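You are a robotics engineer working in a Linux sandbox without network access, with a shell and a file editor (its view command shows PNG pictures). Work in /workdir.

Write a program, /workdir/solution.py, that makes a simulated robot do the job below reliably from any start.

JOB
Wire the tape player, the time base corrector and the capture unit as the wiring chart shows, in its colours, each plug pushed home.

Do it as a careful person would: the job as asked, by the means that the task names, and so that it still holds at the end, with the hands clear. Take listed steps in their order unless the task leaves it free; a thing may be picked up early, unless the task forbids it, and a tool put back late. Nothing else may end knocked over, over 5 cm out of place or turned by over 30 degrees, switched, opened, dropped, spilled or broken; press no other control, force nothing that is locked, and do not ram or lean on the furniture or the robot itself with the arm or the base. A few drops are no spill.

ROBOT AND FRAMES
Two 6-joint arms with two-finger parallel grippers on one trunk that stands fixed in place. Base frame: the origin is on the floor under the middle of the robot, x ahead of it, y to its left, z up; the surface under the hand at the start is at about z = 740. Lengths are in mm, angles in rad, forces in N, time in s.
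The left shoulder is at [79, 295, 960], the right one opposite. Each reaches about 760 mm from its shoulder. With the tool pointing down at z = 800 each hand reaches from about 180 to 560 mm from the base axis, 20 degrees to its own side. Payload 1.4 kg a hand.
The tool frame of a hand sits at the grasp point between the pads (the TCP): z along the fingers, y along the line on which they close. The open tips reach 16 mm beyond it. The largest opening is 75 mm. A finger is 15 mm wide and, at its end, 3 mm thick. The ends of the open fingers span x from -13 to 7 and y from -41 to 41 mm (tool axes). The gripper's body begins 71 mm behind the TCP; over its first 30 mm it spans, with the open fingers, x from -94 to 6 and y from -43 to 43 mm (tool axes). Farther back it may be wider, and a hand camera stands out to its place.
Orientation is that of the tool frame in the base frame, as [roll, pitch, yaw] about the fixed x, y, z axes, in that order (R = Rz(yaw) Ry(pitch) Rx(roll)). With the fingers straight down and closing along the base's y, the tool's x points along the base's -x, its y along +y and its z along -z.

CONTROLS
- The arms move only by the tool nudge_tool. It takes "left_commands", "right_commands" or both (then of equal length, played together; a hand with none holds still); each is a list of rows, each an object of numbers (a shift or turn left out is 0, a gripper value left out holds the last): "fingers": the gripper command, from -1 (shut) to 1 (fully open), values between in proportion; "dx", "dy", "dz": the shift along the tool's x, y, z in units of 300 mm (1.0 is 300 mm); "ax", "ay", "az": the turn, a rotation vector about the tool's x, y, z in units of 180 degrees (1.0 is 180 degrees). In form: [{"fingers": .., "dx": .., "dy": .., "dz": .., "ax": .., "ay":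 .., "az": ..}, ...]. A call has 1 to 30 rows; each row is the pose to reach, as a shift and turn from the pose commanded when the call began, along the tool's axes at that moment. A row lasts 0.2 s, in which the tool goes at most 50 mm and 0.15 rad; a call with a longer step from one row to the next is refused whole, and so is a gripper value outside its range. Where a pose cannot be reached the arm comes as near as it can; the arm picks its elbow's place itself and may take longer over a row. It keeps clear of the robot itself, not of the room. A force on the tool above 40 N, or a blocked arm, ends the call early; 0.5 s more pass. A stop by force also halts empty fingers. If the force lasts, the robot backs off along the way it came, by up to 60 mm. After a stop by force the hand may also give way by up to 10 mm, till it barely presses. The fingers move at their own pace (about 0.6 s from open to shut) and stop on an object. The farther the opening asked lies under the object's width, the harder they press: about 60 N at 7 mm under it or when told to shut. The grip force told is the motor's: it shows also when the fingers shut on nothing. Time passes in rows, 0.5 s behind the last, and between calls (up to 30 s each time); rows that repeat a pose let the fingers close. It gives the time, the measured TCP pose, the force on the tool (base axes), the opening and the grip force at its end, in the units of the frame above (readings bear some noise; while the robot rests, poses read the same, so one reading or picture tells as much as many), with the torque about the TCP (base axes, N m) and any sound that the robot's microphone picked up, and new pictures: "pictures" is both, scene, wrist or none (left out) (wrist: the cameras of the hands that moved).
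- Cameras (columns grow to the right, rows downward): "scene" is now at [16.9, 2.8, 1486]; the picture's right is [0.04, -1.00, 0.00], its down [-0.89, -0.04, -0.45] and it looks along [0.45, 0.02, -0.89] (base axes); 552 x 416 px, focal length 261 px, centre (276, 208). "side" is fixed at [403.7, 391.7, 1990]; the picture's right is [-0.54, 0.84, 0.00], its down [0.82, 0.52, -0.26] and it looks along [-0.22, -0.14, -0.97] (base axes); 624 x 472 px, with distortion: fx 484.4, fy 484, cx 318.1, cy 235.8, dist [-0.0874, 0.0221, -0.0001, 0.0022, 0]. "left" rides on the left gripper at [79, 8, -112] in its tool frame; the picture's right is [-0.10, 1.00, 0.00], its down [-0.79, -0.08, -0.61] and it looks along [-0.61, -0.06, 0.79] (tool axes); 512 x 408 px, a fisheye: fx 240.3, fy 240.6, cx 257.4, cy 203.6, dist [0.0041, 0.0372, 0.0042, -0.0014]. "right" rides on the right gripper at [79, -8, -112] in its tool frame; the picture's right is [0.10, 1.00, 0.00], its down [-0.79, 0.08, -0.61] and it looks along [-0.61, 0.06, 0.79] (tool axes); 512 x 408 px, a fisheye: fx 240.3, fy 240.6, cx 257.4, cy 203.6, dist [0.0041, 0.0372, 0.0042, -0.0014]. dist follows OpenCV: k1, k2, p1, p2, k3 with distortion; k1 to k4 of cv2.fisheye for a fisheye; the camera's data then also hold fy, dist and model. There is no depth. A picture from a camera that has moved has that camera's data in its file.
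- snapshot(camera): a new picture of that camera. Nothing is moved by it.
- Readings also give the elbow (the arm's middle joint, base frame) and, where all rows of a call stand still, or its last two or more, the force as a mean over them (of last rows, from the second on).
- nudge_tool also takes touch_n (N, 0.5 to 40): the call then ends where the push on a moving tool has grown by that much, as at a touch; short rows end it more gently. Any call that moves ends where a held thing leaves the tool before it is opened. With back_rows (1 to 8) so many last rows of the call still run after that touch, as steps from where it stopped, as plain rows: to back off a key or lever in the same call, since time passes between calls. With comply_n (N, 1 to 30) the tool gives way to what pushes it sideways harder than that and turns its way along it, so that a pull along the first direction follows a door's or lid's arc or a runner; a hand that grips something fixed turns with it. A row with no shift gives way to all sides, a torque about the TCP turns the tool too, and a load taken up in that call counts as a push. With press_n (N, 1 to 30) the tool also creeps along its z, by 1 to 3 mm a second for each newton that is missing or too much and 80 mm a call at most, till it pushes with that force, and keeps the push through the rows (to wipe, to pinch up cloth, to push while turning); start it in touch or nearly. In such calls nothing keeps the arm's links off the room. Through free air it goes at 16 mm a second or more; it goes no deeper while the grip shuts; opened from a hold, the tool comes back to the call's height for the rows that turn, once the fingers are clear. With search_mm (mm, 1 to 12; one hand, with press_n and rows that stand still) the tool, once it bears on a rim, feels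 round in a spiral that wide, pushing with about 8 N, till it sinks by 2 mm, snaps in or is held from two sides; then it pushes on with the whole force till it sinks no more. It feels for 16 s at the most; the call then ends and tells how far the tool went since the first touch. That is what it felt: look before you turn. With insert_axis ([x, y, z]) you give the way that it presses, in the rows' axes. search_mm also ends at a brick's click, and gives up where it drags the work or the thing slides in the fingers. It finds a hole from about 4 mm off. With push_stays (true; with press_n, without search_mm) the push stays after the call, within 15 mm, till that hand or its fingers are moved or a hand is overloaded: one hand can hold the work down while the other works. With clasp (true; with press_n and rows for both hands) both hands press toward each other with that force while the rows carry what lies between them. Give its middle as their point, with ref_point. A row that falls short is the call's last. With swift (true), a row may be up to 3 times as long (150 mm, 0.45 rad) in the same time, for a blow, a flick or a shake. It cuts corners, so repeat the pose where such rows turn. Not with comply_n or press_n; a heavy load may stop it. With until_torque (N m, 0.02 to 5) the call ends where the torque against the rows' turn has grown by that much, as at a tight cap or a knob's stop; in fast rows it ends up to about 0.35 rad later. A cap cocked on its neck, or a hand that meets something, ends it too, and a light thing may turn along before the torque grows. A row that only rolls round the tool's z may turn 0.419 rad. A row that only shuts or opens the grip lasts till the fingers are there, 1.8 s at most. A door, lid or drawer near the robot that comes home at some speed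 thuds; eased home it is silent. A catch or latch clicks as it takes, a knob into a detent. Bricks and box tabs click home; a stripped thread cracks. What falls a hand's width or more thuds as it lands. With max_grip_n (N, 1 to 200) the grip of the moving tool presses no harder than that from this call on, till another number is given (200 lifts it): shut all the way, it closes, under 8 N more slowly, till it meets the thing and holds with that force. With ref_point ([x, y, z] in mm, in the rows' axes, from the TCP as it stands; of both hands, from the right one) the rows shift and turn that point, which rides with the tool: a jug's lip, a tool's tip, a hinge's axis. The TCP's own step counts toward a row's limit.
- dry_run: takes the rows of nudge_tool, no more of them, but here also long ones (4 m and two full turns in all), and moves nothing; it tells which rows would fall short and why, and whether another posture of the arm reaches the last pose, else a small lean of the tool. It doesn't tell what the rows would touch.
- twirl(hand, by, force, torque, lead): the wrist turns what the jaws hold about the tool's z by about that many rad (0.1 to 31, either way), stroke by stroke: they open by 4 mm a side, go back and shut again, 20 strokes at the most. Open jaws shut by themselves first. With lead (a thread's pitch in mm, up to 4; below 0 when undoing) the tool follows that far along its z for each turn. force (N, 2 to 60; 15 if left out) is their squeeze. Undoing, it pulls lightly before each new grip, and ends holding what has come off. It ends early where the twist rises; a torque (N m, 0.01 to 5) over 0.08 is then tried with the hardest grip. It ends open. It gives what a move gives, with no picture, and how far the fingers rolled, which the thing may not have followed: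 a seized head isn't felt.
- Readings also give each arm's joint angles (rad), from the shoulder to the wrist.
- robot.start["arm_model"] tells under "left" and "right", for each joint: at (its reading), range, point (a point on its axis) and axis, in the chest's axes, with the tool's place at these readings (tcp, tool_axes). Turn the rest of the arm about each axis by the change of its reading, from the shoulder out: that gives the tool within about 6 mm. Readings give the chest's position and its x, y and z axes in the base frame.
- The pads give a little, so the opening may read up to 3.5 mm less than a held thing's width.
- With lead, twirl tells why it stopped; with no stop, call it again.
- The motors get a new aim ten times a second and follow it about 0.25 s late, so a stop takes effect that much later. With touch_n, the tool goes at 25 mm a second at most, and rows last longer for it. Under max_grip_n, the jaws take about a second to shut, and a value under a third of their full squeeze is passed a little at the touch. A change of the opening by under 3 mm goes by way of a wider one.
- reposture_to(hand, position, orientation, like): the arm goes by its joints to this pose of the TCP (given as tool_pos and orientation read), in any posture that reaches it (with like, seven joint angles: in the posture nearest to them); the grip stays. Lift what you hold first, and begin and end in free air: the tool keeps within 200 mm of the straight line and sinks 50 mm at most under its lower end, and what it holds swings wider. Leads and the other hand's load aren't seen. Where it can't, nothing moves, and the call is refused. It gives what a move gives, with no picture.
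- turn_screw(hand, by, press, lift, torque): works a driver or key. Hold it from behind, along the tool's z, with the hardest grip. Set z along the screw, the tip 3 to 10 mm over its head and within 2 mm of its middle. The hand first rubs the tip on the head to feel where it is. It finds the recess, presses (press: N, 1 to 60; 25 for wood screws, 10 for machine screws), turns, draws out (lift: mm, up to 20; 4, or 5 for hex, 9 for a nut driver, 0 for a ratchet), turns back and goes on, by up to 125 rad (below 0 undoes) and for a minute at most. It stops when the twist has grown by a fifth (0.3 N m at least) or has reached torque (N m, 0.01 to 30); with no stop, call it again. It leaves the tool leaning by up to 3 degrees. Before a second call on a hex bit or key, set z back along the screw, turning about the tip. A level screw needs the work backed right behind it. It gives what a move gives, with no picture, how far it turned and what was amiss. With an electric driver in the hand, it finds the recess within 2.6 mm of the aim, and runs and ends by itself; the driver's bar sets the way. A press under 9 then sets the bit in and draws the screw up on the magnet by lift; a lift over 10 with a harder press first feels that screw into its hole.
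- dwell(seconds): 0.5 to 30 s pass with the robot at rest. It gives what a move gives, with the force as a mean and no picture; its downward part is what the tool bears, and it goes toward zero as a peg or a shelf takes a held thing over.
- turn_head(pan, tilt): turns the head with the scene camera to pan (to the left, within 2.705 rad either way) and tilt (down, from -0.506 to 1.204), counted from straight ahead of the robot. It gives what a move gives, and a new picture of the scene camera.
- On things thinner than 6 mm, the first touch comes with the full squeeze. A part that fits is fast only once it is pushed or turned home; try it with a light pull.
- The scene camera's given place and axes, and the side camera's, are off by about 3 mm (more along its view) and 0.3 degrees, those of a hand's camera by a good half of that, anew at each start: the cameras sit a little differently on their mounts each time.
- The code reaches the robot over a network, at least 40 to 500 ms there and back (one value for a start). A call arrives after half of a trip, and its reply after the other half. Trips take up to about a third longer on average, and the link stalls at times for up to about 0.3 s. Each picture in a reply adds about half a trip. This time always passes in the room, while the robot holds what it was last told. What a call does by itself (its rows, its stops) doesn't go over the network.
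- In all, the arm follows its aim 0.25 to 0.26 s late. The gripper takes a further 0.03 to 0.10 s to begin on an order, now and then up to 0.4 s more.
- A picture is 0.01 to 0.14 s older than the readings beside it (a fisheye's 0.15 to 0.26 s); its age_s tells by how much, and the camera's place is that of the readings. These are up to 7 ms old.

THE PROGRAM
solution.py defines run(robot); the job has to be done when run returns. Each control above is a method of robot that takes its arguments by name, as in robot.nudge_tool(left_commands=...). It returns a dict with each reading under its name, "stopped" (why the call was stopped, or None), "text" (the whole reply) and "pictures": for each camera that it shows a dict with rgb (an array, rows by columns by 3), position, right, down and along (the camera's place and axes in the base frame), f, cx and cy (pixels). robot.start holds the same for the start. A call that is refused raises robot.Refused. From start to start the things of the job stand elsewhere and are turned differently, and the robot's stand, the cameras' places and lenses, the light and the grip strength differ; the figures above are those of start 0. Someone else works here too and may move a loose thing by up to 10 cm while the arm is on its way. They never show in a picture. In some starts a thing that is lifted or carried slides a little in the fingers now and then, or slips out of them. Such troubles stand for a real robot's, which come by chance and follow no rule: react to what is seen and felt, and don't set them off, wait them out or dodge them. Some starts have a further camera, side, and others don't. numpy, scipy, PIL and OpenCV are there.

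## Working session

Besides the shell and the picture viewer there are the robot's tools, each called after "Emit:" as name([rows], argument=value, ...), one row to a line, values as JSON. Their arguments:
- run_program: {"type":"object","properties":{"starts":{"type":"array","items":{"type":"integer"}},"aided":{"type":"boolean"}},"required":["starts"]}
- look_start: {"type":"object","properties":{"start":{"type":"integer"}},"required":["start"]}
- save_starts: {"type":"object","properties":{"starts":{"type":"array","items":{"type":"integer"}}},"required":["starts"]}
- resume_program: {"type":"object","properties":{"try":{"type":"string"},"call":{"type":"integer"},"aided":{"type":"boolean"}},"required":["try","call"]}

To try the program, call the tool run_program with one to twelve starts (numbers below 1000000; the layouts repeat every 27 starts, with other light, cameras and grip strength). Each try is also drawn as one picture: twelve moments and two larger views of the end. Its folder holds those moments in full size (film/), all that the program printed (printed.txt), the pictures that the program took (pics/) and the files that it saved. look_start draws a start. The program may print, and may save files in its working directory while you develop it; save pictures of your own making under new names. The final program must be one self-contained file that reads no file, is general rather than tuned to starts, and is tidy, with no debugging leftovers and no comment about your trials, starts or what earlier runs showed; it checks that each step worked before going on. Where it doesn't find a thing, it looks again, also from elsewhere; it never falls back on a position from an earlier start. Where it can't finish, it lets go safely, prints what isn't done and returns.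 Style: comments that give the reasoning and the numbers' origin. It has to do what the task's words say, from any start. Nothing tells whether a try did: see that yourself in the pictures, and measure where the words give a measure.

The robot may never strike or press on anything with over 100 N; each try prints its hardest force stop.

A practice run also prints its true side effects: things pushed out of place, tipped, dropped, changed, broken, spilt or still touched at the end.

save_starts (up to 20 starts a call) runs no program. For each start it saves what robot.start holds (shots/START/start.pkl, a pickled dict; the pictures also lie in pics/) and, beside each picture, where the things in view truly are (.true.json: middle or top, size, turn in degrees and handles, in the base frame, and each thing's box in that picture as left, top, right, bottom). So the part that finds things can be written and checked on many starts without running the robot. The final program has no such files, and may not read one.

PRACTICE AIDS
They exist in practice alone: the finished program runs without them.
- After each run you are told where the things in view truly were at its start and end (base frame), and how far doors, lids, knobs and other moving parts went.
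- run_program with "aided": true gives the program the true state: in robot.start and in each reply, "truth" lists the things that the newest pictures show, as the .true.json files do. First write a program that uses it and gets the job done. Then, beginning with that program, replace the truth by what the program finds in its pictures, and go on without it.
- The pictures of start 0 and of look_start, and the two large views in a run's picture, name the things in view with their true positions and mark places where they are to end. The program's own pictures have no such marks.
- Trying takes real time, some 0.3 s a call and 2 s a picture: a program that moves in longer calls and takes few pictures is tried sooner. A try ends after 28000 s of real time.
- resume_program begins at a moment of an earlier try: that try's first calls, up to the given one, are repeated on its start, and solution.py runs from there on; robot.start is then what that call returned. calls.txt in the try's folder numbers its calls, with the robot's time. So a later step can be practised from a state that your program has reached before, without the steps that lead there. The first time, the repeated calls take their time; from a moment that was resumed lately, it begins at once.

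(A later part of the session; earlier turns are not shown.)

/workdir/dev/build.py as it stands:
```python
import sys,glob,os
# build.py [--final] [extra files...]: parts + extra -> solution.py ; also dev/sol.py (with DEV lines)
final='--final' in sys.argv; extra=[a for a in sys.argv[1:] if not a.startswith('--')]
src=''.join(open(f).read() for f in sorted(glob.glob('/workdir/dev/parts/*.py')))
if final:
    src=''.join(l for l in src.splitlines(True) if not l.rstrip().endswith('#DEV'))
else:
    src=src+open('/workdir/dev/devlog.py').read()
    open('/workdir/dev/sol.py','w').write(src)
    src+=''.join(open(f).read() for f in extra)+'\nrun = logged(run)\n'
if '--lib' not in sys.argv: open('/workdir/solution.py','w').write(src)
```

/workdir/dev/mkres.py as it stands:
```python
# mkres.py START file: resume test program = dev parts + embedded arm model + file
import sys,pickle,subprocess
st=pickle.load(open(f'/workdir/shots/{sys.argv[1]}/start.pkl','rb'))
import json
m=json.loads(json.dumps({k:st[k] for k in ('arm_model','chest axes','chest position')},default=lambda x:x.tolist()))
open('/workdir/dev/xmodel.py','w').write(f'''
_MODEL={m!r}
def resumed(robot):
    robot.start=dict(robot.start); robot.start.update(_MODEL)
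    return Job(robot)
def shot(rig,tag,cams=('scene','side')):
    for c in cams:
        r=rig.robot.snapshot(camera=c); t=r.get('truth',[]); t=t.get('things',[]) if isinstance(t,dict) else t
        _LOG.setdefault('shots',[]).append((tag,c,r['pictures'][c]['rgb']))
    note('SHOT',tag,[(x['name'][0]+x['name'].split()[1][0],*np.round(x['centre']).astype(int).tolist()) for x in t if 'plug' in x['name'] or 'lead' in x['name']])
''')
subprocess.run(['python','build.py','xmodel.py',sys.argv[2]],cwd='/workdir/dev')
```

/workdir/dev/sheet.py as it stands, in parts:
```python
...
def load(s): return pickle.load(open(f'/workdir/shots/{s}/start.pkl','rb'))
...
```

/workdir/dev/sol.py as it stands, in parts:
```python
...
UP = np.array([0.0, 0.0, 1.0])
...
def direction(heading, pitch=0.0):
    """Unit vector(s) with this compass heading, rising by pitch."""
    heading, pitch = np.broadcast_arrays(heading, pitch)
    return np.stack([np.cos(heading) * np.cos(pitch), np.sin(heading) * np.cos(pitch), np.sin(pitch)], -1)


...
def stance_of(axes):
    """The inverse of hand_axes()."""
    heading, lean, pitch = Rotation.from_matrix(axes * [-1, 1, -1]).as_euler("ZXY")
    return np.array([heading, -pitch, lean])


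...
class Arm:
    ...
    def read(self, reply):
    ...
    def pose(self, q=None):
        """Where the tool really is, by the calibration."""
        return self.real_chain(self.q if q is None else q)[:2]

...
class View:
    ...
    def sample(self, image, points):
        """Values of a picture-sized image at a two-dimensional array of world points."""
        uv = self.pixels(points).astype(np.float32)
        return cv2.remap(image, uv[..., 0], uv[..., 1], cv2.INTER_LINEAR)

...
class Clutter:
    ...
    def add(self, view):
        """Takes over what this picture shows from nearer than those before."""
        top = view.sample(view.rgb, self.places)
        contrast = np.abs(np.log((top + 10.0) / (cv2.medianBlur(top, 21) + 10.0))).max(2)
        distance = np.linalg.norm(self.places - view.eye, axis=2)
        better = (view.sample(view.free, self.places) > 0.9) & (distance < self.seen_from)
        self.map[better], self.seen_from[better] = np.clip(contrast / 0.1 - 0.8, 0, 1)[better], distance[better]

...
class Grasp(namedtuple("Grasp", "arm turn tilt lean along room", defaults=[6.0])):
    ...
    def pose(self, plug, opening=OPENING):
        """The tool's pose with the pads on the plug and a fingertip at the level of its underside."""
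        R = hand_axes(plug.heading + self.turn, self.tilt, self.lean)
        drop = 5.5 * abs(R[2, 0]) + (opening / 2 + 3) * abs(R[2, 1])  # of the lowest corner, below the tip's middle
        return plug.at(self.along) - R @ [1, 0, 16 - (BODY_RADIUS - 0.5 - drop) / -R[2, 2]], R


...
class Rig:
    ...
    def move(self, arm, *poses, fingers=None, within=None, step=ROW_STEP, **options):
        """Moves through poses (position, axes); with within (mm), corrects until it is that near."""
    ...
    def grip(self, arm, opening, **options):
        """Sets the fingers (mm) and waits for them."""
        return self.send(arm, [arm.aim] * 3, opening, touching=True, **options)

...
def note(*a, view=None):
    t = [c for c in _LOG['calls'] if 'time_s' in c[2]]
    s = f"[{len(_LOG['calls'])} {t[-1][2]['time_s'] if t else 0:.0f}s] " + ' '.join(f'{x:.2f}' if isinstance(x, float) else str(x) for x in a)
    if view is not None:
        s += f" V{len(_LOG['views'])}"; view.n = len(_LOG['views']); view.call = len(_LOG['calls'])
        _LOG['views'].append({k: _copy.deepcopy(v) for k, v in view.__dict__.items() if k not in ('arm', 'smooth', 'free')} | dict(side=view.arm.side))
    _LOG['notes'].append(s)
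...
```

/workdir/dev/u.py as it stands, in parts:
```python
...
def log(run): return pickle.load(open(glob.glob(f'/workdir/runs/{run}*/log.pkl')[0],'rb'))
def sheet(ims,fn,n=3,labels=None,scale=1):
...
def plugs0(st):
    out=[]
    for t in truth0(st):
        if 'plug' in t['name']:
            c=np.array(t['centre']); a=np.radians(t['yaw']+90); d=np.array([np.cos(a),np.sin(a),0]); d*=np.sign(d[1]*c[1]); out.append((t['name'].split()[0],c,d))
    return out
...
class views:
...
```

```bash
cd /workdir/dev; cat > ys.py <<'EOF'
# ys.py RUN cam [cols scale x0 y0 x1 y1]
from u import *
import sys
L=pickle.load(open(f'/workdir/runs/{sys.argv[1]}/log.pkl','rb')); cam=sys.argv[2]; a=list(map(float,sys.argv[3:]))
S=[s for s in L['shots'] if s[1]==cam]
ims=[s[2] if len(a)<6 else s[2][int(a[3]):int(a[5]),int(a[2]):int(a[4])] for s in S]
sheet(ims,'fp.png',int(a[0]) if a else 4,[s[0] for s in S],a[1] if a else .7)
EOF
grep -h "SHOT\|path\| at " ../runs/024_start1006/notes.txt | sed "s/[(')]//g" | cut -c1-330; python ys.py 024_start1006 scene 4 0.8
```

```text
[0 0s] at [ 324.3 -408.5  760.1] [-112.64   38.5    -0.39] 12.00
[2 0s] SHOT start [wl, 349, -38, 742, wp, 265, 135, 747, wp, 304, 150, 747, rl, 310, -160, 743, rp, 390, -336, 747, rp, 428, -314, 747, yl, 357, -77, 760, yp, 471, 8, 776, yp, 471, -161, 776, yl, 349, -299, 744, yp, 278, -399, 747, yp, 319, -421, 747]
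[5 348s] SHOT off [wl, 349, -38, 742, wp, 265, 135, 747, wp, 304, 150, 747, rl, 311, -159, 743, rp, 409, -321, 747, rp, 428, -313, 747, yl, 357, -77, 760, yp, 471, 8, 776, yp, 471, -161, 776, yl, 353, -291, 748, yp, 279, -398, 747, yp, 329, -402, 775]
[5 348s] path 27 [ 341.  -433.1  740. ] [ 348.35 -436.58 1240.  ]
[8 350s] SHOT z871 [wl, 349, -38, 742, wp, 265, 135, 747, wp, 304, 150, 747, rl, 315, -159, 744, rp, 418, -318, 750, rp, 431, -312, 747, yl, 357, -77, 759, yp, 471, 8, 776, yp, 471, -161, 776, yl, 343, -304, 772, yp, 274, -406, 747, yp, 330, -401, 858]
[11 353s] SHOT z953 [wl, 349, -38, 742, wp, 265, 135, 747, wp, 304, 150, 747, rl, 316, -170, 749, rp, 421, -328, 757, rp, 431, -312, 747, yl, 357, -77, 759, yp, 471, 8, 776, yp, 471, -161, 776, yl, 330, -329, 812, yp, 252, -428, 747, yp, 329, -401, 939]
[14 355s] SHOT z1006 [wl, 349, -38, 742, wp, 265, 135, 747, wp, 304, 150, 747, rl, 314, -176, 764, rp, 401, -327, 787, rp, 431, -312, 747, yl, 357, -77, 759, yp, 471, 8, 776, yp, 471, -161, 776, yl, 323, -339, 857, yp, 249, -432, 753, yp, 334, -408, 994]
[17 358s] SHOT z1043 [wl, 349, -38, 742, wp, 265, 135, 747, wp, 304, 150, 747, rl, 313, -181, 772, rp, 390, -338, 818, rp, 431, -311, 747, yl, 357, -77, 759, yp, 471, 8, 776, yp, 471, -161, 776, yl, 313, -347, 879, yp, 247, -432, 753, yp, 335, -418, 1033]
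[20 360s] SHOT z1085 [wl, 349, -38, 742, wp, 265, 135, 747, wp, 304, 150, 747, rl, 316, -183, 785, rp, 386, -343, 860, rp, 431, -309, 747, yl, 357, -77, 759, yp, 471, 8, 776, yp, 471, -161, 776, yl, 311, -343, 907, yp, 242, -399, 753, yp, 343, -426, 1079]
[23 362s] SHOT z1124 [wl, 350, -38, 742, wp, 265, 135, 747, wp, 304, 150, 747, rl, 279, -344, 769, rp, 375, -341, 806, rp, 454, -308, 747, yl, 357, -77, 758, yp, 471, 8, 776, yp, 471, -161, 776, yl, 335, -390, 926, yp, 248, -355, 753, yp, 353, -432, 1128]
[26 365s] SHOT z1166 [wl, 350, -38, 742, wp, 265, 135, 747, wp, 304, 150, 747, rl, 283, -342, 774, rp, 368, -334, 774, rp, 454, -308, 747, yl, 357, -77, 758, yp, 471, 8, 776, yp, 471, -161, 776, yl, 332, -398, 962, yp, 247, -389, 761, yp, 353, -436, 1177]
[29 367s] SHOT z1203 [wl, 350, -38, 742, wp, 265, 135, 747, wp, 304, 150, 747, rl, 296, -370, 780, rp, 349, -361, 772, rp, 454, -308, 747, yl, 357, -77, 758, yp, 471, 8, 776, yp, 471, -161, 776, yl, 335, -420, 993, yp, 284, -443, 777, yp, 356, -438, 1216]
[32 370s] SHOT z1231 [wl, 350, -38, 742, wp, 265, 135, 747, wp, 304, 150, 747, rl, 302, -385, 781, rp, 317, -369, 761, rp, 454, -308, 747, yl, 357, -77, 758, yp, 471, 8, 776, yp, 471, -161, 776, yl, 345, -432, 1018, yp, 326, -458, 797, yp, 364, -441, 1243]
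[36 379s] SHOT low [wl, 350, -38, 742, wp, 265, 135, 747, wp, 304, 150, 747, rl, 302, -369, 762, rp, 318, -365, 747, rp, 454, -308, 747, yl, 357, -77, 758, yp, 471, 8, 776, yp, 471, -161, 776, yl, 351, -398, 960, yp, 334, -428, 759, yp, 363, -443, 1171]
```

View /workdir/dev/v/fp.png

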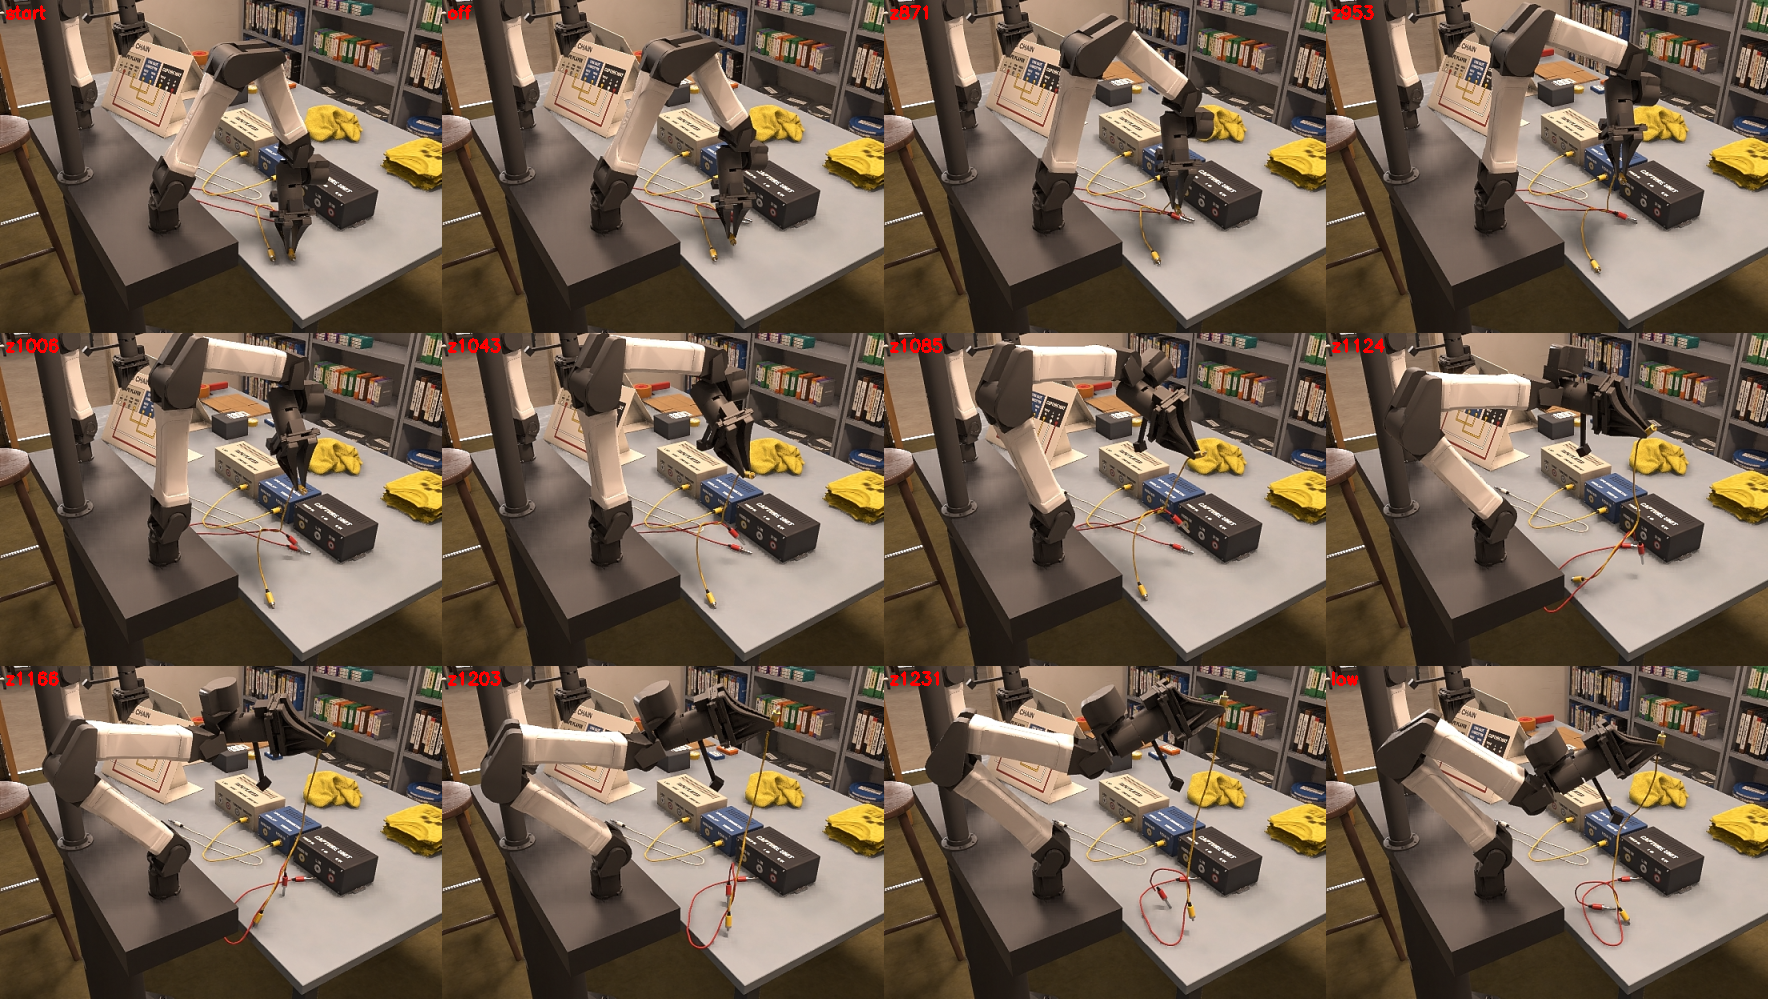

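```bash
cd /workdir/dev
cat > nm.py <<'EOF'
import re,glob,pickle,sys
from u import *
rows=pickle.load(open('rows27.pkl','rb'))
for f in sorted(glob.glob('/workdir/runs/01[89]_*/notes.txt')+glob.glob('/workdir/runs/020_*/notes.txt'),key=lambda f:int(re.search(r'start(\d+)',f).group(1))%27):
    n=int(re.search(r'start(\d+)',f).group(1)); X,Y,_=rows[n%27]
    loc=lambda p:(round(270-(p[1]-Y)),round(X-p[0]))
    init={}
    for col,c,d in plugs0(n): init.setdefault(col[0]+('' if col!='yellow' else '1' if loc(c)[0]<270 else '2'),[]).append(loc(c))
    L=open(f).read().splitlines(); last=None; o=[]; seen=set()
    for l in L:
        if '] survey' in l:
            pl=re.findall(r'<(\w)\w+ \[\s*(\S+)\s+(\S+)\s+\S+\s*\] h(\S+) p\S+ s(\S+)>',l)
            if pl and pl[0][0] in 'rw' and pl[0][0] not in seen and float(pl[0][4])>.8:
                seen.add(pl[0][0]); o.append(pl[0][0]+' '+str(sorted(init[pl[0][0]],key=lambda p:p[1]))+'->'+str(sorted([loc((float(p[1]),float(p[2]))) for p in pl if float(p[4])>.8],key=lambda p:p[1])))
    print(n%27,n,'y1',sorted(p[1] for p in init['y1']),'y2',sorted(p[1] for p in init['y2']),*o)
EOF
python nm.py | sed 's/, /,/g'
```

```text
0 27 y1 [98,135] y2 [86,126] r [(470,111),(460,152)]->[(439,108),(434,155)] w [(-59,183),(-53,225)]->[(-29,182),(-22,223)]
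1 28 y1 [13,53] y2 [165,203] r [(650,43),(646,81)]->[(620,99),(631,107)] w [(-6,172),(11,212)]->[(157,54),(148,176)]
2 2 y1 [35,73] y2 [78,119] r [(566,50),(566,92)]->[(536,59),(534,83)] w [(12,209),(-37,234)]->[(21,237)]
2 29 y1 [35,73] y2 [78,119] r [(566,50),(566,92)]->[(538,52),(526,77)] w [(12,209),(-37,234)]->[(22,233)]
3 30 y1 [61,98] y2 [126,166] r [(647,5),(673,38)]->[(621,32),(592,55)] w [(2,192),(5,232)]->[(-3,64),(26,226)]
4 31 y1 [57,99] y2 [194,235] r [(639,-23),(623,18)]->[(615,-25),(614,15)] w [(-8,179),(2,219)]->[(18,173),(25,216)]
5 32 y1 [34,71] y2 [169,204] r [(623,-8),(598,27)]->[(603,-14),(597,35)] w [(66,113),(65,154)]->[(130,135),(138,166)]
6 33 y1 [51,92] y2 [138,180] r [(485,94),(488,136)]->[(469,74),(524,175)] w [(48,190),(44,232)]->[(72,192),(67,237)]
7 7 y1 [70,108] y2 [167,206] r [(484,56),(506,94)]->[(466,69),(541,75)] w [(29,175),(43,215)]->[(52,168),(22,189),(66,209)]
8 35 y1 [59,100] y2 [126,162] r [(622,37),(603,47)]->[(600,27),(580,41)] w [(-66,168),(-56,209)]->[(-38,164),(-28,206)]
9 36 y1 [53,91] y2 [74,109] r [(500,73),(492,115)]->[(474,73),(460,107)] w [(24,176),(32,218)]->[(36,19),(43,192)]
10 64 y1 [70,111] y2 [124,165] r [(583,38),(566,76)]->[(560,30),(544,67)] w [(16,168),(11,210)]->[(42,171),(37,212)]
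11 38 y1 [89,131] y2 [186,227] r [(656,20),(654,61)]->[(630,62)] w [(-67,174),(-60,215)]->[(-43,170),(-36,211)]
12 39 y1 [44,86] y2 [189,217] r [(448,68),(470,105)]->[(476,124)] w [(-61,169),(-73,209)]->[(-31,177),(-42,219)]
13 13 y1 [73,112] y2 [153,195] r [(518,15),(527,67)]->[(548,66)] w [(-9,186),(-5,228)]->[(12,182),(14,224)]Traceback (most recent call last):
  File "/workdir/dev/nm.py", line 5, in <module>
    n=int(re.search(r'start(\d+)',f).group(1)); X,Y,_=rows[n%27]
                                                      ~~~~^^^^^^
KeyError: 14
```

```bash
cd /workdir/dev; python - <<'EOF'
import pickle
r=pickle.load(open('rows27.pkl','rb')); print(type(r), sorted(r))
import glob,re
from u import *
for f in sorted(glob.glob('/workdir/runs/019_*/log.pkl')+glob.glob('/workdir/runs/020_*/log.pkl')+glob.glob('/workdir/runs/018_*/log.pkl')):
    n=int(re.search(r'start(\d+)',f).group(1))%27
    if n not in r:
        L=pickle.load(open(f,'rb')); r[n]=np.array(L['views'][-1]['row_place']); del L
print(sorted(r)); pickle.dump(r,open('rows27.pkl','wb'))
EOF
python nm.py | sed 's/, /,/g' | tail -14
```

```text
<class 'dict'> [0, 1, 2, 3, 4, 5, 6, 7, 8, 9, 10, 11, 12, 13, 16, 17, 20, 22, 23, 24, 26]
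[0, 1, 2, 3, 4, 5, 6, 7, 8, 9, 10, 11, 12, 13, 14, 15, 16, 17, 18, 19, 20, 21, 22, 23, 24, 25, 26]
13 13 y1 [73,112] y2 [153,195] r [(518,15),(527,67)]->[(548,66)] w [(-9,186),(-5,228)]->[(12,182),(14,224)]
14 41 y1 [13,55] y2 [51,92] r [(619,48),(607,88)]->[(577,87)] w [(4,177),(23,215)]->[(22,165),(39,202)]
15 42 y1 [148,190] y2 [138,179] r [(597,37),(576,73)]->[(548,65)] w [(-20,174),(-54,209)]->[(-1,173),(-35,214)]
16 43 y1 [98,138] y2 [187,227] r [(470,57),(495,90)]->[(459,75),(550,121)] w [(15,230),(-63,253)]->[(7,250)]
17 44 y1 [72,114] y2 [111,145] r [(642,-28),(665,7)]->[(628,-8)] w [(-14,177),(-3,218)]->[(15,173),(-15,189),(26,213)]
18 45 y1 [43,83] y2 [78,119] r [(481,78),(491,120)]->[(461,89),(468,128)] w [(-35,188),(-38,231)]->[(36,209),(50,243)]
19 46 y1 [62,102] y2 [180,218] r [(446,89),(468,143)]->[(429,99),(450,147)] w [(41,172),(38,212)]->[(72,170),(84,214)]
20 47 y1 [80,121] y2 [184,223] r [(636,22),(622,61)]->[(614,18),(599,56)] w [(2,185),(3,227)]->[(28,183),(24,225)]
21 48 y1 [47,88] y2 [209,225] r [(610,74),(627,114)]->[(591,90),(612,125)] w [(-75,183),(-67,224)]->[(-47,179),(-39,220)]
22 49 y1 [79,119] y2 [174,212] r [(620,14),(634,53)]->[(600,25),(615,59)] w [(68,223),(36,229)]->[(91,246),(56,248)]
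23 23 y1 [88,130] y2 [179,217] r [(618,26),(595,61)]->[(598,14),(576,48)] w [(-39,177),(-43,219)]->[(-12,179),(-17,222)]
24 51 y1 [50,91] y2 [114,151] r [(505,74),(510,115)]->[(505,51),(557,104)] w [(-87,186),(-87,228)]->[(-62,189),(-59,223)]
25 52 y1 [93,132] y2 [182,223] r [(641,-27),(659,11)]->[(615,-14)] w [(-77,183),(-80,225)]->[(-53,186),(-56,228)]
26 53 y1 [69,111] y2 [172,212] r [(567,73),(548,110)]->[(545,64),(526,101)] w [(65,183),(54,223)]->[(108,235),(72,253)]
```

```bash
cd /workdir/dev; python build.py --lib; cat > td.py <<'EOF'
# td.py RUN... : top-down rectified survey views (open fingers, high), in the row's frame; robot at the bottom
from u import *
import sys,sol
sel=sys.argv[1:]; ims=[];lab=[]
def top(v,step=2.0):
    X,Y,h=v.row_place; s,o=np.meshgrid(np.arange(-160,760,step),np.arange(-40,300,step))
    P=np.array([X,Y,742.])+(s-270)[...,None]*sol.direction(h-np.pi/2)-o[...,None]*sol.direction(h)
    im=v.sample(v.rgb,P); fr=v.sample(v.free,P); im=(im*(0.25+0.75*fr[...,None])).astype(np.uint8)
    return im
if __name__=='__main__':
  for r in sel:
    r,*rng=r.split(':'); L=pickle.load(open(f'/workdir/runs/{r}/log.pkl','rb')); V=views(L)
    idx=[i for i,v in enumerate(L['views']) if v['width']>70 and i>1 and v['tcp'][2]>885]
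    if rng: idx=[i for i in idx if V.L[i]['side'][0] in rng[0]][:int(rng[1])]
    for i in idx: v=V[i]; ims.append(top(v)); lab.append(f'{r[9:]} V{i} c{v.call}')
    del L,V
  sheet(ims,'fp.png',4,lab)
EOF
python td.py 020_start53:lr:12 019_start45:lr:12; ./t.sh 020_start53; ./t.sh 019_start45
```

```text
020_start53  |5y^ ok |3y ok
[96] 4y s505,169 h-105 q0.94 R^ (0,-8,0)@12>404,-201,h65 |4y^ ok |6y ok
[206] 1r s557,67 h-122 q0.92 R^ (12,15,0)@12>380,98,h65
[243] 1r s171,152 h108 q0.93 L (180,15,0)@12>405,223,h65 |1r ok |8r ok
[360] 7w s107,220 h27 q0.90 L^ (12,35,0)@12>379,-201,h-65 |7w ok |0w ok
019_start45  |5y^ ok |3y ok |4y^ ok |6y ok |1r^ ok |8r ok
[245] 7w s26,211 h92 q0.94 L^ (-25,15,0)@12>380,-79,h-1 |7w ok |0w ok
```

View /workdir/dev/v/fp.png

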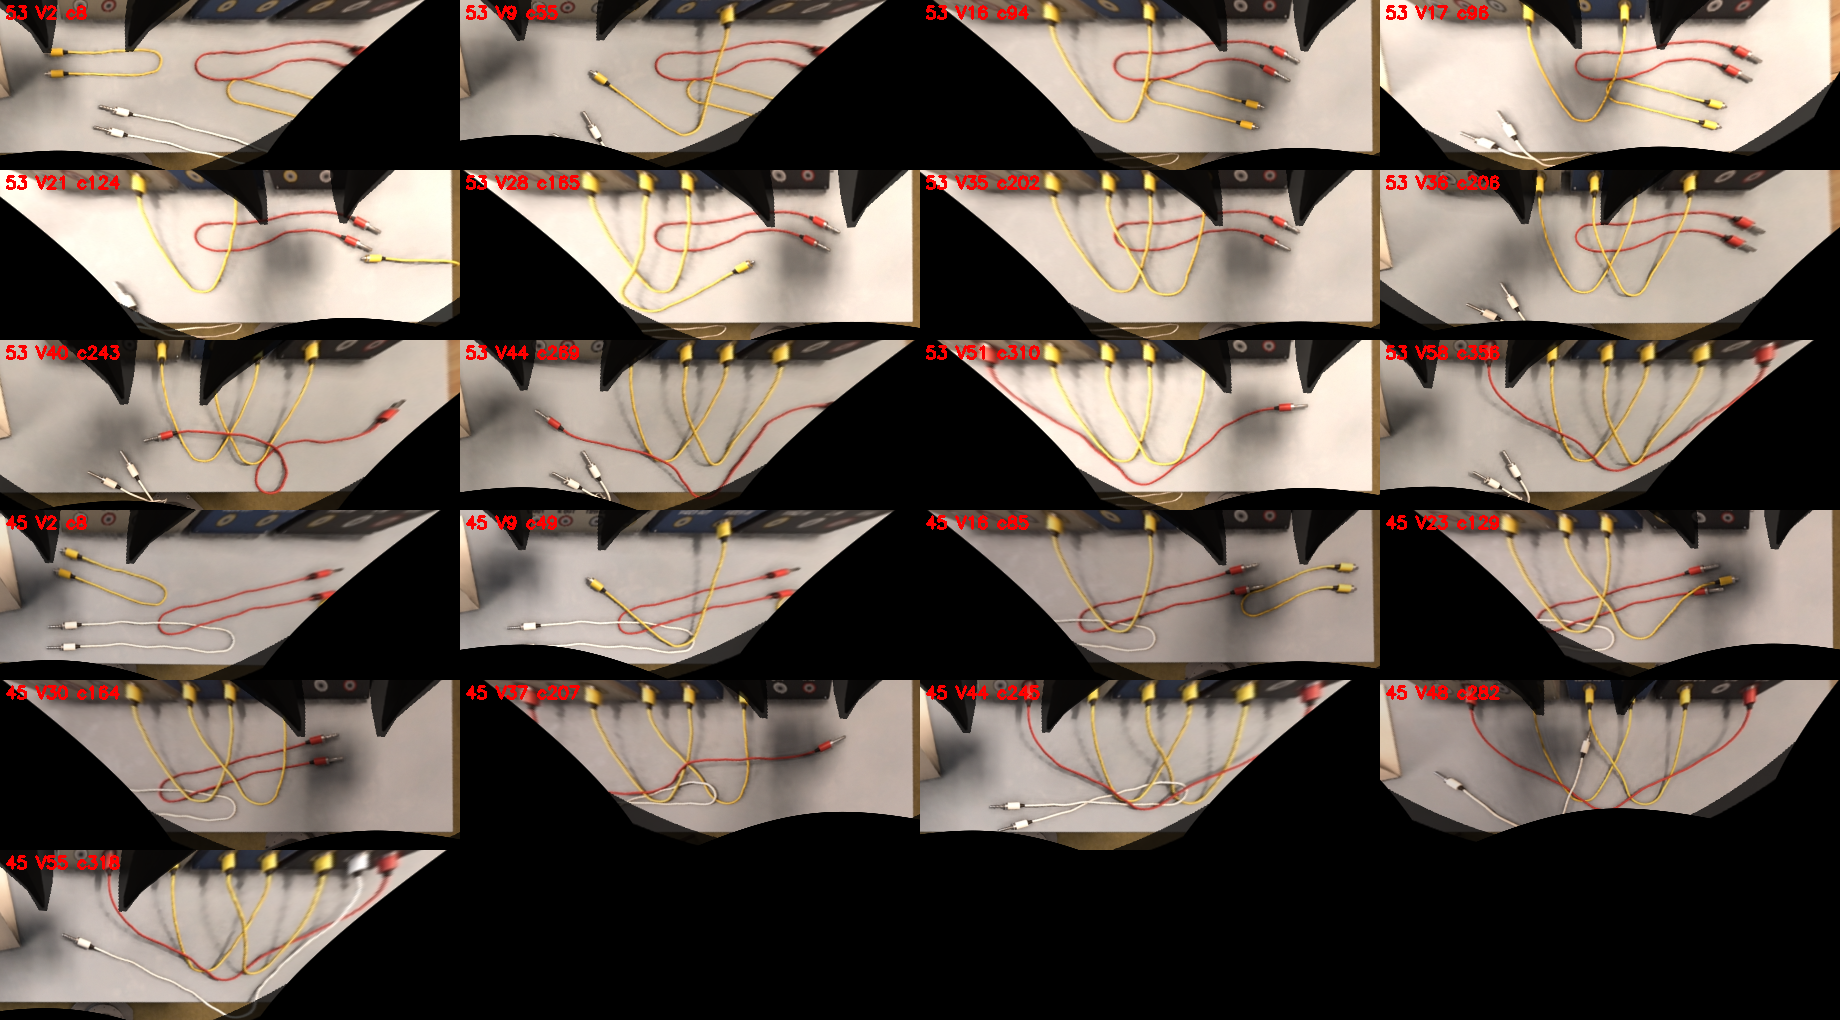

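```bash
cd /workdir/dev; cat > td2.py <<'EOF'
from u import *
import sys,sol,re
from td import top
runs={}
for f in sorted(glob.glob('/workdir/runs/01[89]_*/log.pkl')+glob.glob('/workdir/runs/020_*/log.pkl')):
    runs.setdefault(int(re.search(r'start(\d+)',f).group(1))%27,f)
ims=[];lab=[]
for n in sorted(runs):
    L=pickle.load(open(runs[n],'rb')); V=views(L)
    idx=[i for i,v in enumerate(L['views']) if v['width']>70 and i>1 and v['tcp'][2]>885]
    a=top(V[idx[0]]); b=top(V[[i for i in idx if V.L[i]['side']=='right' and V.L[i]['tcp'][1]<V.L[i]['row_place'][1]-150][0]])
    a[:,235:]=b[:,235:]; ims.append(a); lab.append(n); del L,V
sheet(ims,'fp.png',4,lab)
EOF
python td2.py
```

```text
(no output)
```

View /workdir/dev/v/fp.png

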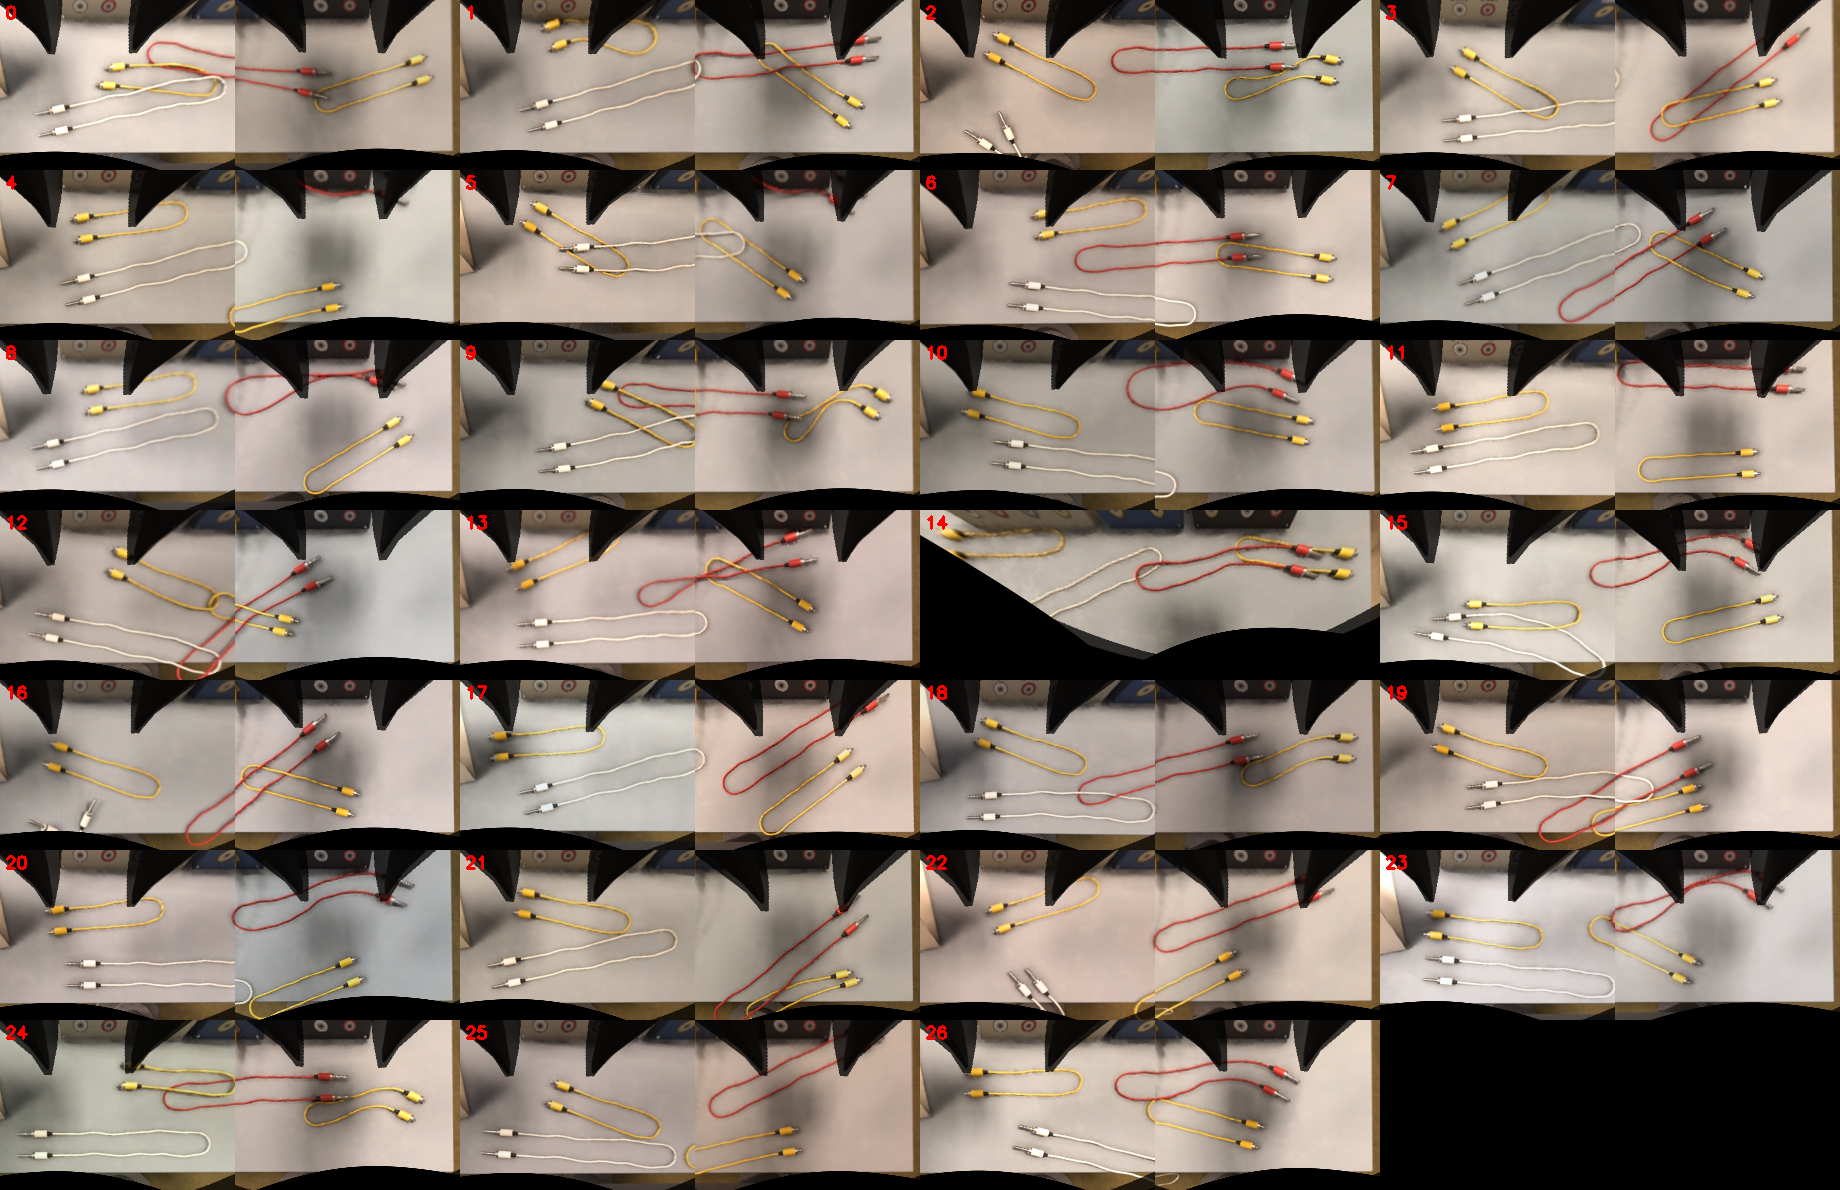

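```bash
cd /workdir/dev; sed -n 170,180p ../runs/022_start1012/calls.txt | tr '\n' ';'; cat > y2.py <<'EOF'

VAR='gentle'
def run(robot):
    job=resumed(robot); rig=job.rig; arm=rig.arms['left']; job.row.place=np.array([486.,50.,0.])
    p,R=arm.pose(); note('at',p,np.degrees(stance_of(R)),arm.width,arm.force)
    shot(rig,'down',['left'])
    if VAR!='none':
        rig.grip(arm,0,max_grip_n=10); note('grip',arm.width,arm.force); shot(rig,'gentle',['left'])
    if VAR=='hard':
        rig.grip(arm,0,max_grip_n=200); note('grip',arm.width,arm.force); shot(rig,'hard',['left'])
    p,R=arm.pose()
    rig.move(arm,(p+25*UP,R),step=8); shot(rig,'up25',['left'])
    if VAR!='none':
        rig.grip(arm,0,max_grip_n=200); note('grip',arm.width,arm.force)
    rig.move(arm,(p+70*UP,R),step=12); shot(rig,'up70',['left'])
    rig.grip(arm,50); rig.move(arm,(p+130*UP,R),step=12); shot(rig,'open',['left'])
EOF
python mkres.py 1012 y2.py
```

```text
170 370.2 s nudge_tool;171 370.4 s snapshot;172 372.9 s nudge_tool;173 374.9 s nudge_tool;174 375.9 s nudge_tool;175 378.5 s nudge_tool;176 379.5 s nudge_tool;177 380.7 s nudge_tool;178 381.8 s nudge_tool;179 381.9 s snapshot;180 385.2 s nudge_tool;
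```

Emit:
resume_program(try="022_start1012", call=174, aided=true)

```text
start 1012: the program ran to its end; ended at 393 s after 11 calls; force stops 0; side effects: none; picture: runs/025_start1012/film.png
truly, at the start (base frame, mm): white lead middle [292.0, 138.0, 742.0]; white plug middle [258.0, 328.0, 747.0], turned 176.0 degrees; white plug middle [300.0, 331.0, 747.0], turned 180.0 degrees; red lead middle [392.0, -18.0, 746.0]; red plug middle [419.0, -204.0, 747.0], turned 9.0 degrees; red plug middle [471.0, -195.0, 747.0], turned 19.0 degrees; yellow lead middle [444.0, 246.0, 743.0]; yellow plug middle [374.0, 347.0, 747.0], turned 42.0 degrees; yellow plug middle [413.0, 364.0, 747.0], turned -164.0 degrees; yellow lead middle [372.0, -100.0, 744.0]; yellow plug middle [291.0, -199.0, 747.0], turned 151.0 degrees; yellow plug middle [333.0, -213.0, 747.0], turned 147.0 degrees
truly, at the end (base frame, mm): white lead middle [292.0, 138.0, 742.0]; white plug middle [258.0, 328.0, 747.0], turned 161.0 degrees; white plug middle [300.0, 331.0, 747.0], turned 174.0 degrees; red lead middle [354.0, -81.0, 745.0]; red plug middle [418.0, -270.0, 747.0], turned 69.0 degrees; red plug middle [430.0, -220.0, 747.0], turned 57.0 degrees; yellow lead middle [357.0, 75.0, 758.0]; yellow plug middle [471.0, 158.0, 776.0], turned -89.0 degrees; yellow plug middle [471.0, -11.0, 776.0], turned -102.0 degrees; yellow lead middle [322.0, 8.0, 766.0]; yellow plug middle [313.0, -150.0, 747.0], turned -173.0 degrees; yellow plug middle [471.0, 61.0, 776.0], turned -90.0 degrees
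```

```bash
cd /workdir/dev; grep -h "grip\| at \|send" ../runs/025_start1012/notes.txt | sed "s/  */ /g" | cut -c1-170; python ys.py 025_start1012 left 3 1.6 106 20 406 260
```

```text
[0 0s] at [ 327. -121.7 751.9] [-75.87 31.63 -0.42] 28.40 [ 0.8 0.3 -0.3]
[2 382s] send left 3 slack [ 0.02 -0.01 -0.01 0.02 0.01 0.02] F [ 0.2 0.5 -0.2] w 14.10 None
[2 382s] grip 14.10 [ 0.2 0.5 -0.2]
[4 385s] send left 9 slack [ 0.01 -2.13 -1.47 1.86 0.14 0.03] F [-0.7 0.4 -1.9] w 14.10 None
[6 386s] send left 3 slack [ 0.03 -1.76 -1.14 1.24 0.21 0.09] F [ 0.2 -0.4 0.9] w 12.70 None
[6 386s] grip 12.70 [ 0.2 -0.4 0.9]
[7 388s] send left 9 slack [ 0.01 -1.55 -1.86 1.63 0.97 0.2 ] F [-0.6 -0.4 -2.3] w 12.70 None
[9 390s] send left 3 slack [ 0.09 -1.38 -1.02 1.26 0.99 0.15] F [ 0.9 0.3 -1.5] w 50.40 None
[10 392s] send left 9 slack [ 0.22 -1.72 -0.05 0.41 1.1 0.3 ] F [-0.1 0.5 -1.8] w 50.40 None
```

View /workdir/dev/v/fp.png

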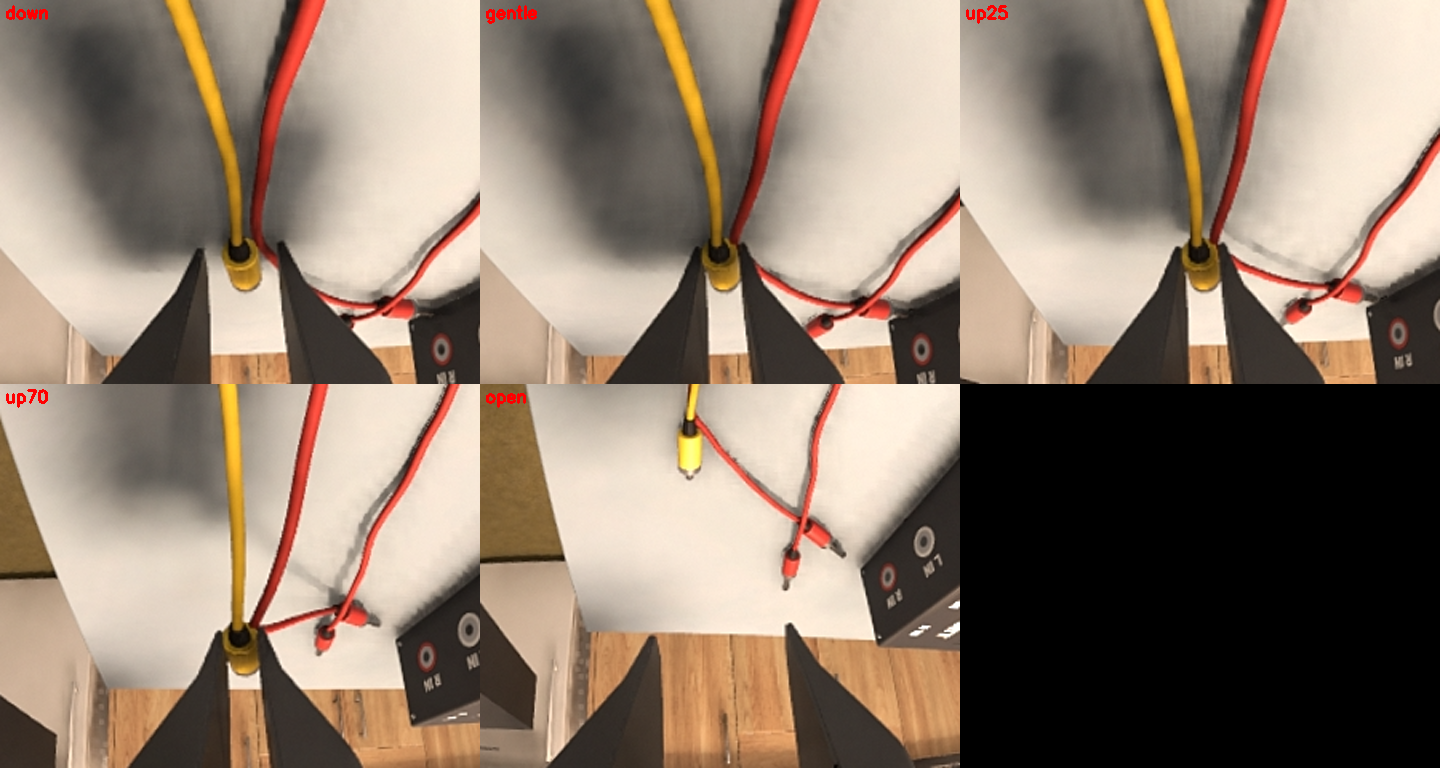

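```bash
cd /workdir/dev
sed -i "s/^VAR=.*/VAR='hard'/" y2.py; python mkres.py 1012 y2.py; cat ../runs/01[89]_*/notes.txt ../runs/02[01]_*/notes.txt | grep "\] grip " | awk '{print $4}' | python -c "
import sys,numpy as np
w=np.array([float(l) for l in sys.stdin]); h,e=np.histogram(w,np.arange(11,18,.2)); print([(round(a,1),int(b)) for a,b in zip(e.tolist(),h) if b])"
```

```text
[(11.4, 1), (11.6, 1), (11.8, 2), (12.0, 17), (12.2, 85), (12.4, 166), (12.6, 186), (12.8, 147), (13.0, 190), (13.2, 90), (13.4, 47), (13.6, 12), (15.0, 1), (15.2, 1), (15.4, 1), (15.8, 1), (17.4, 1)]
```

Emit:
resume_program(try="022_start1012", call=174, aided=true)

```text
start 1012: the program ran to its end; ended at 394 s after 13 calls; force stops 0; side effects: none; picture: runs/026_start1012/film.png
truly, at the start (base frame, mm): white lead middle [292.0, 138.0, 742.0]; white plug middle [258.0, 328.0, 747.0], turned 176.0 degrees; white plug middle [300.0, 331.0, 747.0], turned 180.0 degrees; red lead middle [392.0, -18.0, 746.0]; red plug middle [419.0, -204.0, 747.0], turned 9.0 degrees; red plug middle [471.0, -195.0, 747.0], turned 19.0 degrees; yellow lead middle [444.0, 246.0, 743.0]; yellow plug middle [374.0, 347.0, 747.0], turned 42.0 degrees; yellow plug middle [413.0, 364.0, 747.0], turned -164.0 degrees; yellow lead middle [372.0, -100.0, 744.0]; yellow plug middle [291.0, -199.0, 747.0], turned 151.0 degrees; yellow plug middle [333.0, -213.0, 747.0], turned 147.0 degrees
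truly, at the end (base frame, mm): white lead middle [293.0, 138.0, 742.0]; white plug middle [258.0, 328.0, 747.0], turned 171.0 degrees; white plug middle [300.0, 331.0, 747.0], turned 174.0 degrees; red lead middle [356.0, -85.0, 745.0]; red plug middle [420.0, -273.0, 747.0], turned 82.0 degrees; red plug middle [434.0, -221.0, 747.0], turned 60.0 degrees; yellow lead middle [357.0, 76.0, 758.0]; yellow plug middle [471.0, 158.0, 776.0], turned -89.0 degrees; yellow plug middle [471.0, -11.0, 776.0], turned -102.0 degrees; yellow lead middle [323.0, 3.0, 766.0]; yellow plug middle [316.0, -158.0, 747.0], turned -172.0 degrees; yellow plug middle [471.0, 61.0, 776.0], turned -89.0 degrees
```

```bash
cd /workdir/dev; grep -h "grip" ../runs/026_start1012/notes.txt | sed "s/  */ /g" | cut -c1-170; python ys.py 026_start1012 left 3 1.4 106 20 406 260; for f in ../runs/01[89]_*/notes.txt ../runs/02[01]_*/notes.txt; do grep "\] grip " $f | awk '{printf "%s ", $4}'; echo; done | python -c "
import sys,numpy as np
G=[]
for l in sys.stdin:
    w=list(map(float,l.split())); i=0; g=[]
    while i<len(w)-1:
        if 11<w[i]<15.5 and w[i+1]<=w[i]+.2: g.append((w[i],w[i+1])); i+=2
        else: i+=1
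    g=np.array(g); print(len(g), 'gentle %.1f..%.1f hard %.1f..%.1f'%(g[:,0].min(),g[:,0].max(),g[:,1].min(),g[:,1].max()), end=' | ')
" | fold -w 200
```

```text
[2 382s] grip 14.10 [ 0.2 0.5 -0.2]
[4 384s] grip 12.30 [ 0.4 0.1 -0.3]
[8 388s] grip 12.30 [-0.3 0.6 -2.4]
10 gentle 12.7..13.5 hard 12.2..12.8 | 11 gentle 12.8..13.2 hard 12.1..12.7 | 13 gentle 12.8..13.6 hard 12.4..12.9 | 10 gentle 12.7..13.5 hard 12.3..12.8 | 11 gentle 12.8..13.7 hard 12.3..13.0 | 16 ge
ntle 12.7..13.7 hard 12.2..12.8 | 12 gentle 12.8..13.3 hard 11.8..12.6 | 10 gentle 12.7..13.4 hard 12.2..12.7 | 10 gentle 12.9..13.4 hard 12.2..12.7 | 10 gentle 12.6..13.5 hard 12.1..12.9 | 10 gentle 
12.7..13.3 hard 12.1..12.6 | 12 gentle 12.7..13.4 hard 12.2..12.8 | 9 gentle 12.8..13.3 hard 12.2..12.6 | 11 gentle 12.6..13.6 hard 12.3..12.8 | 9 gentle 12.9..13.2 hard 12.3..12.8 | 9 gentle 12.9..13
.3 hard 12.2..12.9 | 12 gentle 12.6..13.4 hard 12.1..12.7 | 11 gentle 12.8..13.3 hard 12.3..13.1 | 9 gentle 12.8..13.5 hard 12.5..12.8 | 12 gentle 12.8..13.7 hard 12.1..12.9 | 11 gentle 12.7..13.4 har
d 12.3..12.7 | 13 gentle 12.6..13.6 hard 12.0..13.0 | 10 gentle 12.9..13.6 hard 12.3..12.8 | 9 gentle 12.9..13.5 hard 12.2..12.9 | 11 gentle 12.8..13.4 hard 12.1..12.9 | 10 gentle 12.5..13.3 hard 12.1
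..12.8 | 12 gentle 12.8..13.3 hard 12.1..13.0 | 9 gentle 12.7..13.3 hard 12.2..12.7 | 15 gentle 12.6..13.5 hard 12.2..12.8 | 14 gentle 12.8..13.6 hard 12.3..12.8 | 14 gentle 12.7..13.3 hard 12.3..12.8
 | 9 gentle 12.7..13.2 hard 11.9..12.7 | 10 gentle 12.9..13.6 hard 12.2..12.7 | 12 gentle 12.9..13.5 hard 12.2..13.0 | 15 gentle 12.8..13.5 hard 12.2..12.8 | 18 gentle 12.1..13.4 hard 0.0..12.7 | 15 g
entle 12.8..13.5 hard 12.3..12.9 | 9 gentle 12.8..13.4 hard 12.1..12.8 | 13 gentle 12.6..13.4 hard 12.2..12.8 | 28 gentle 11.5..15.3 hard 2.8..12.7 | 
```

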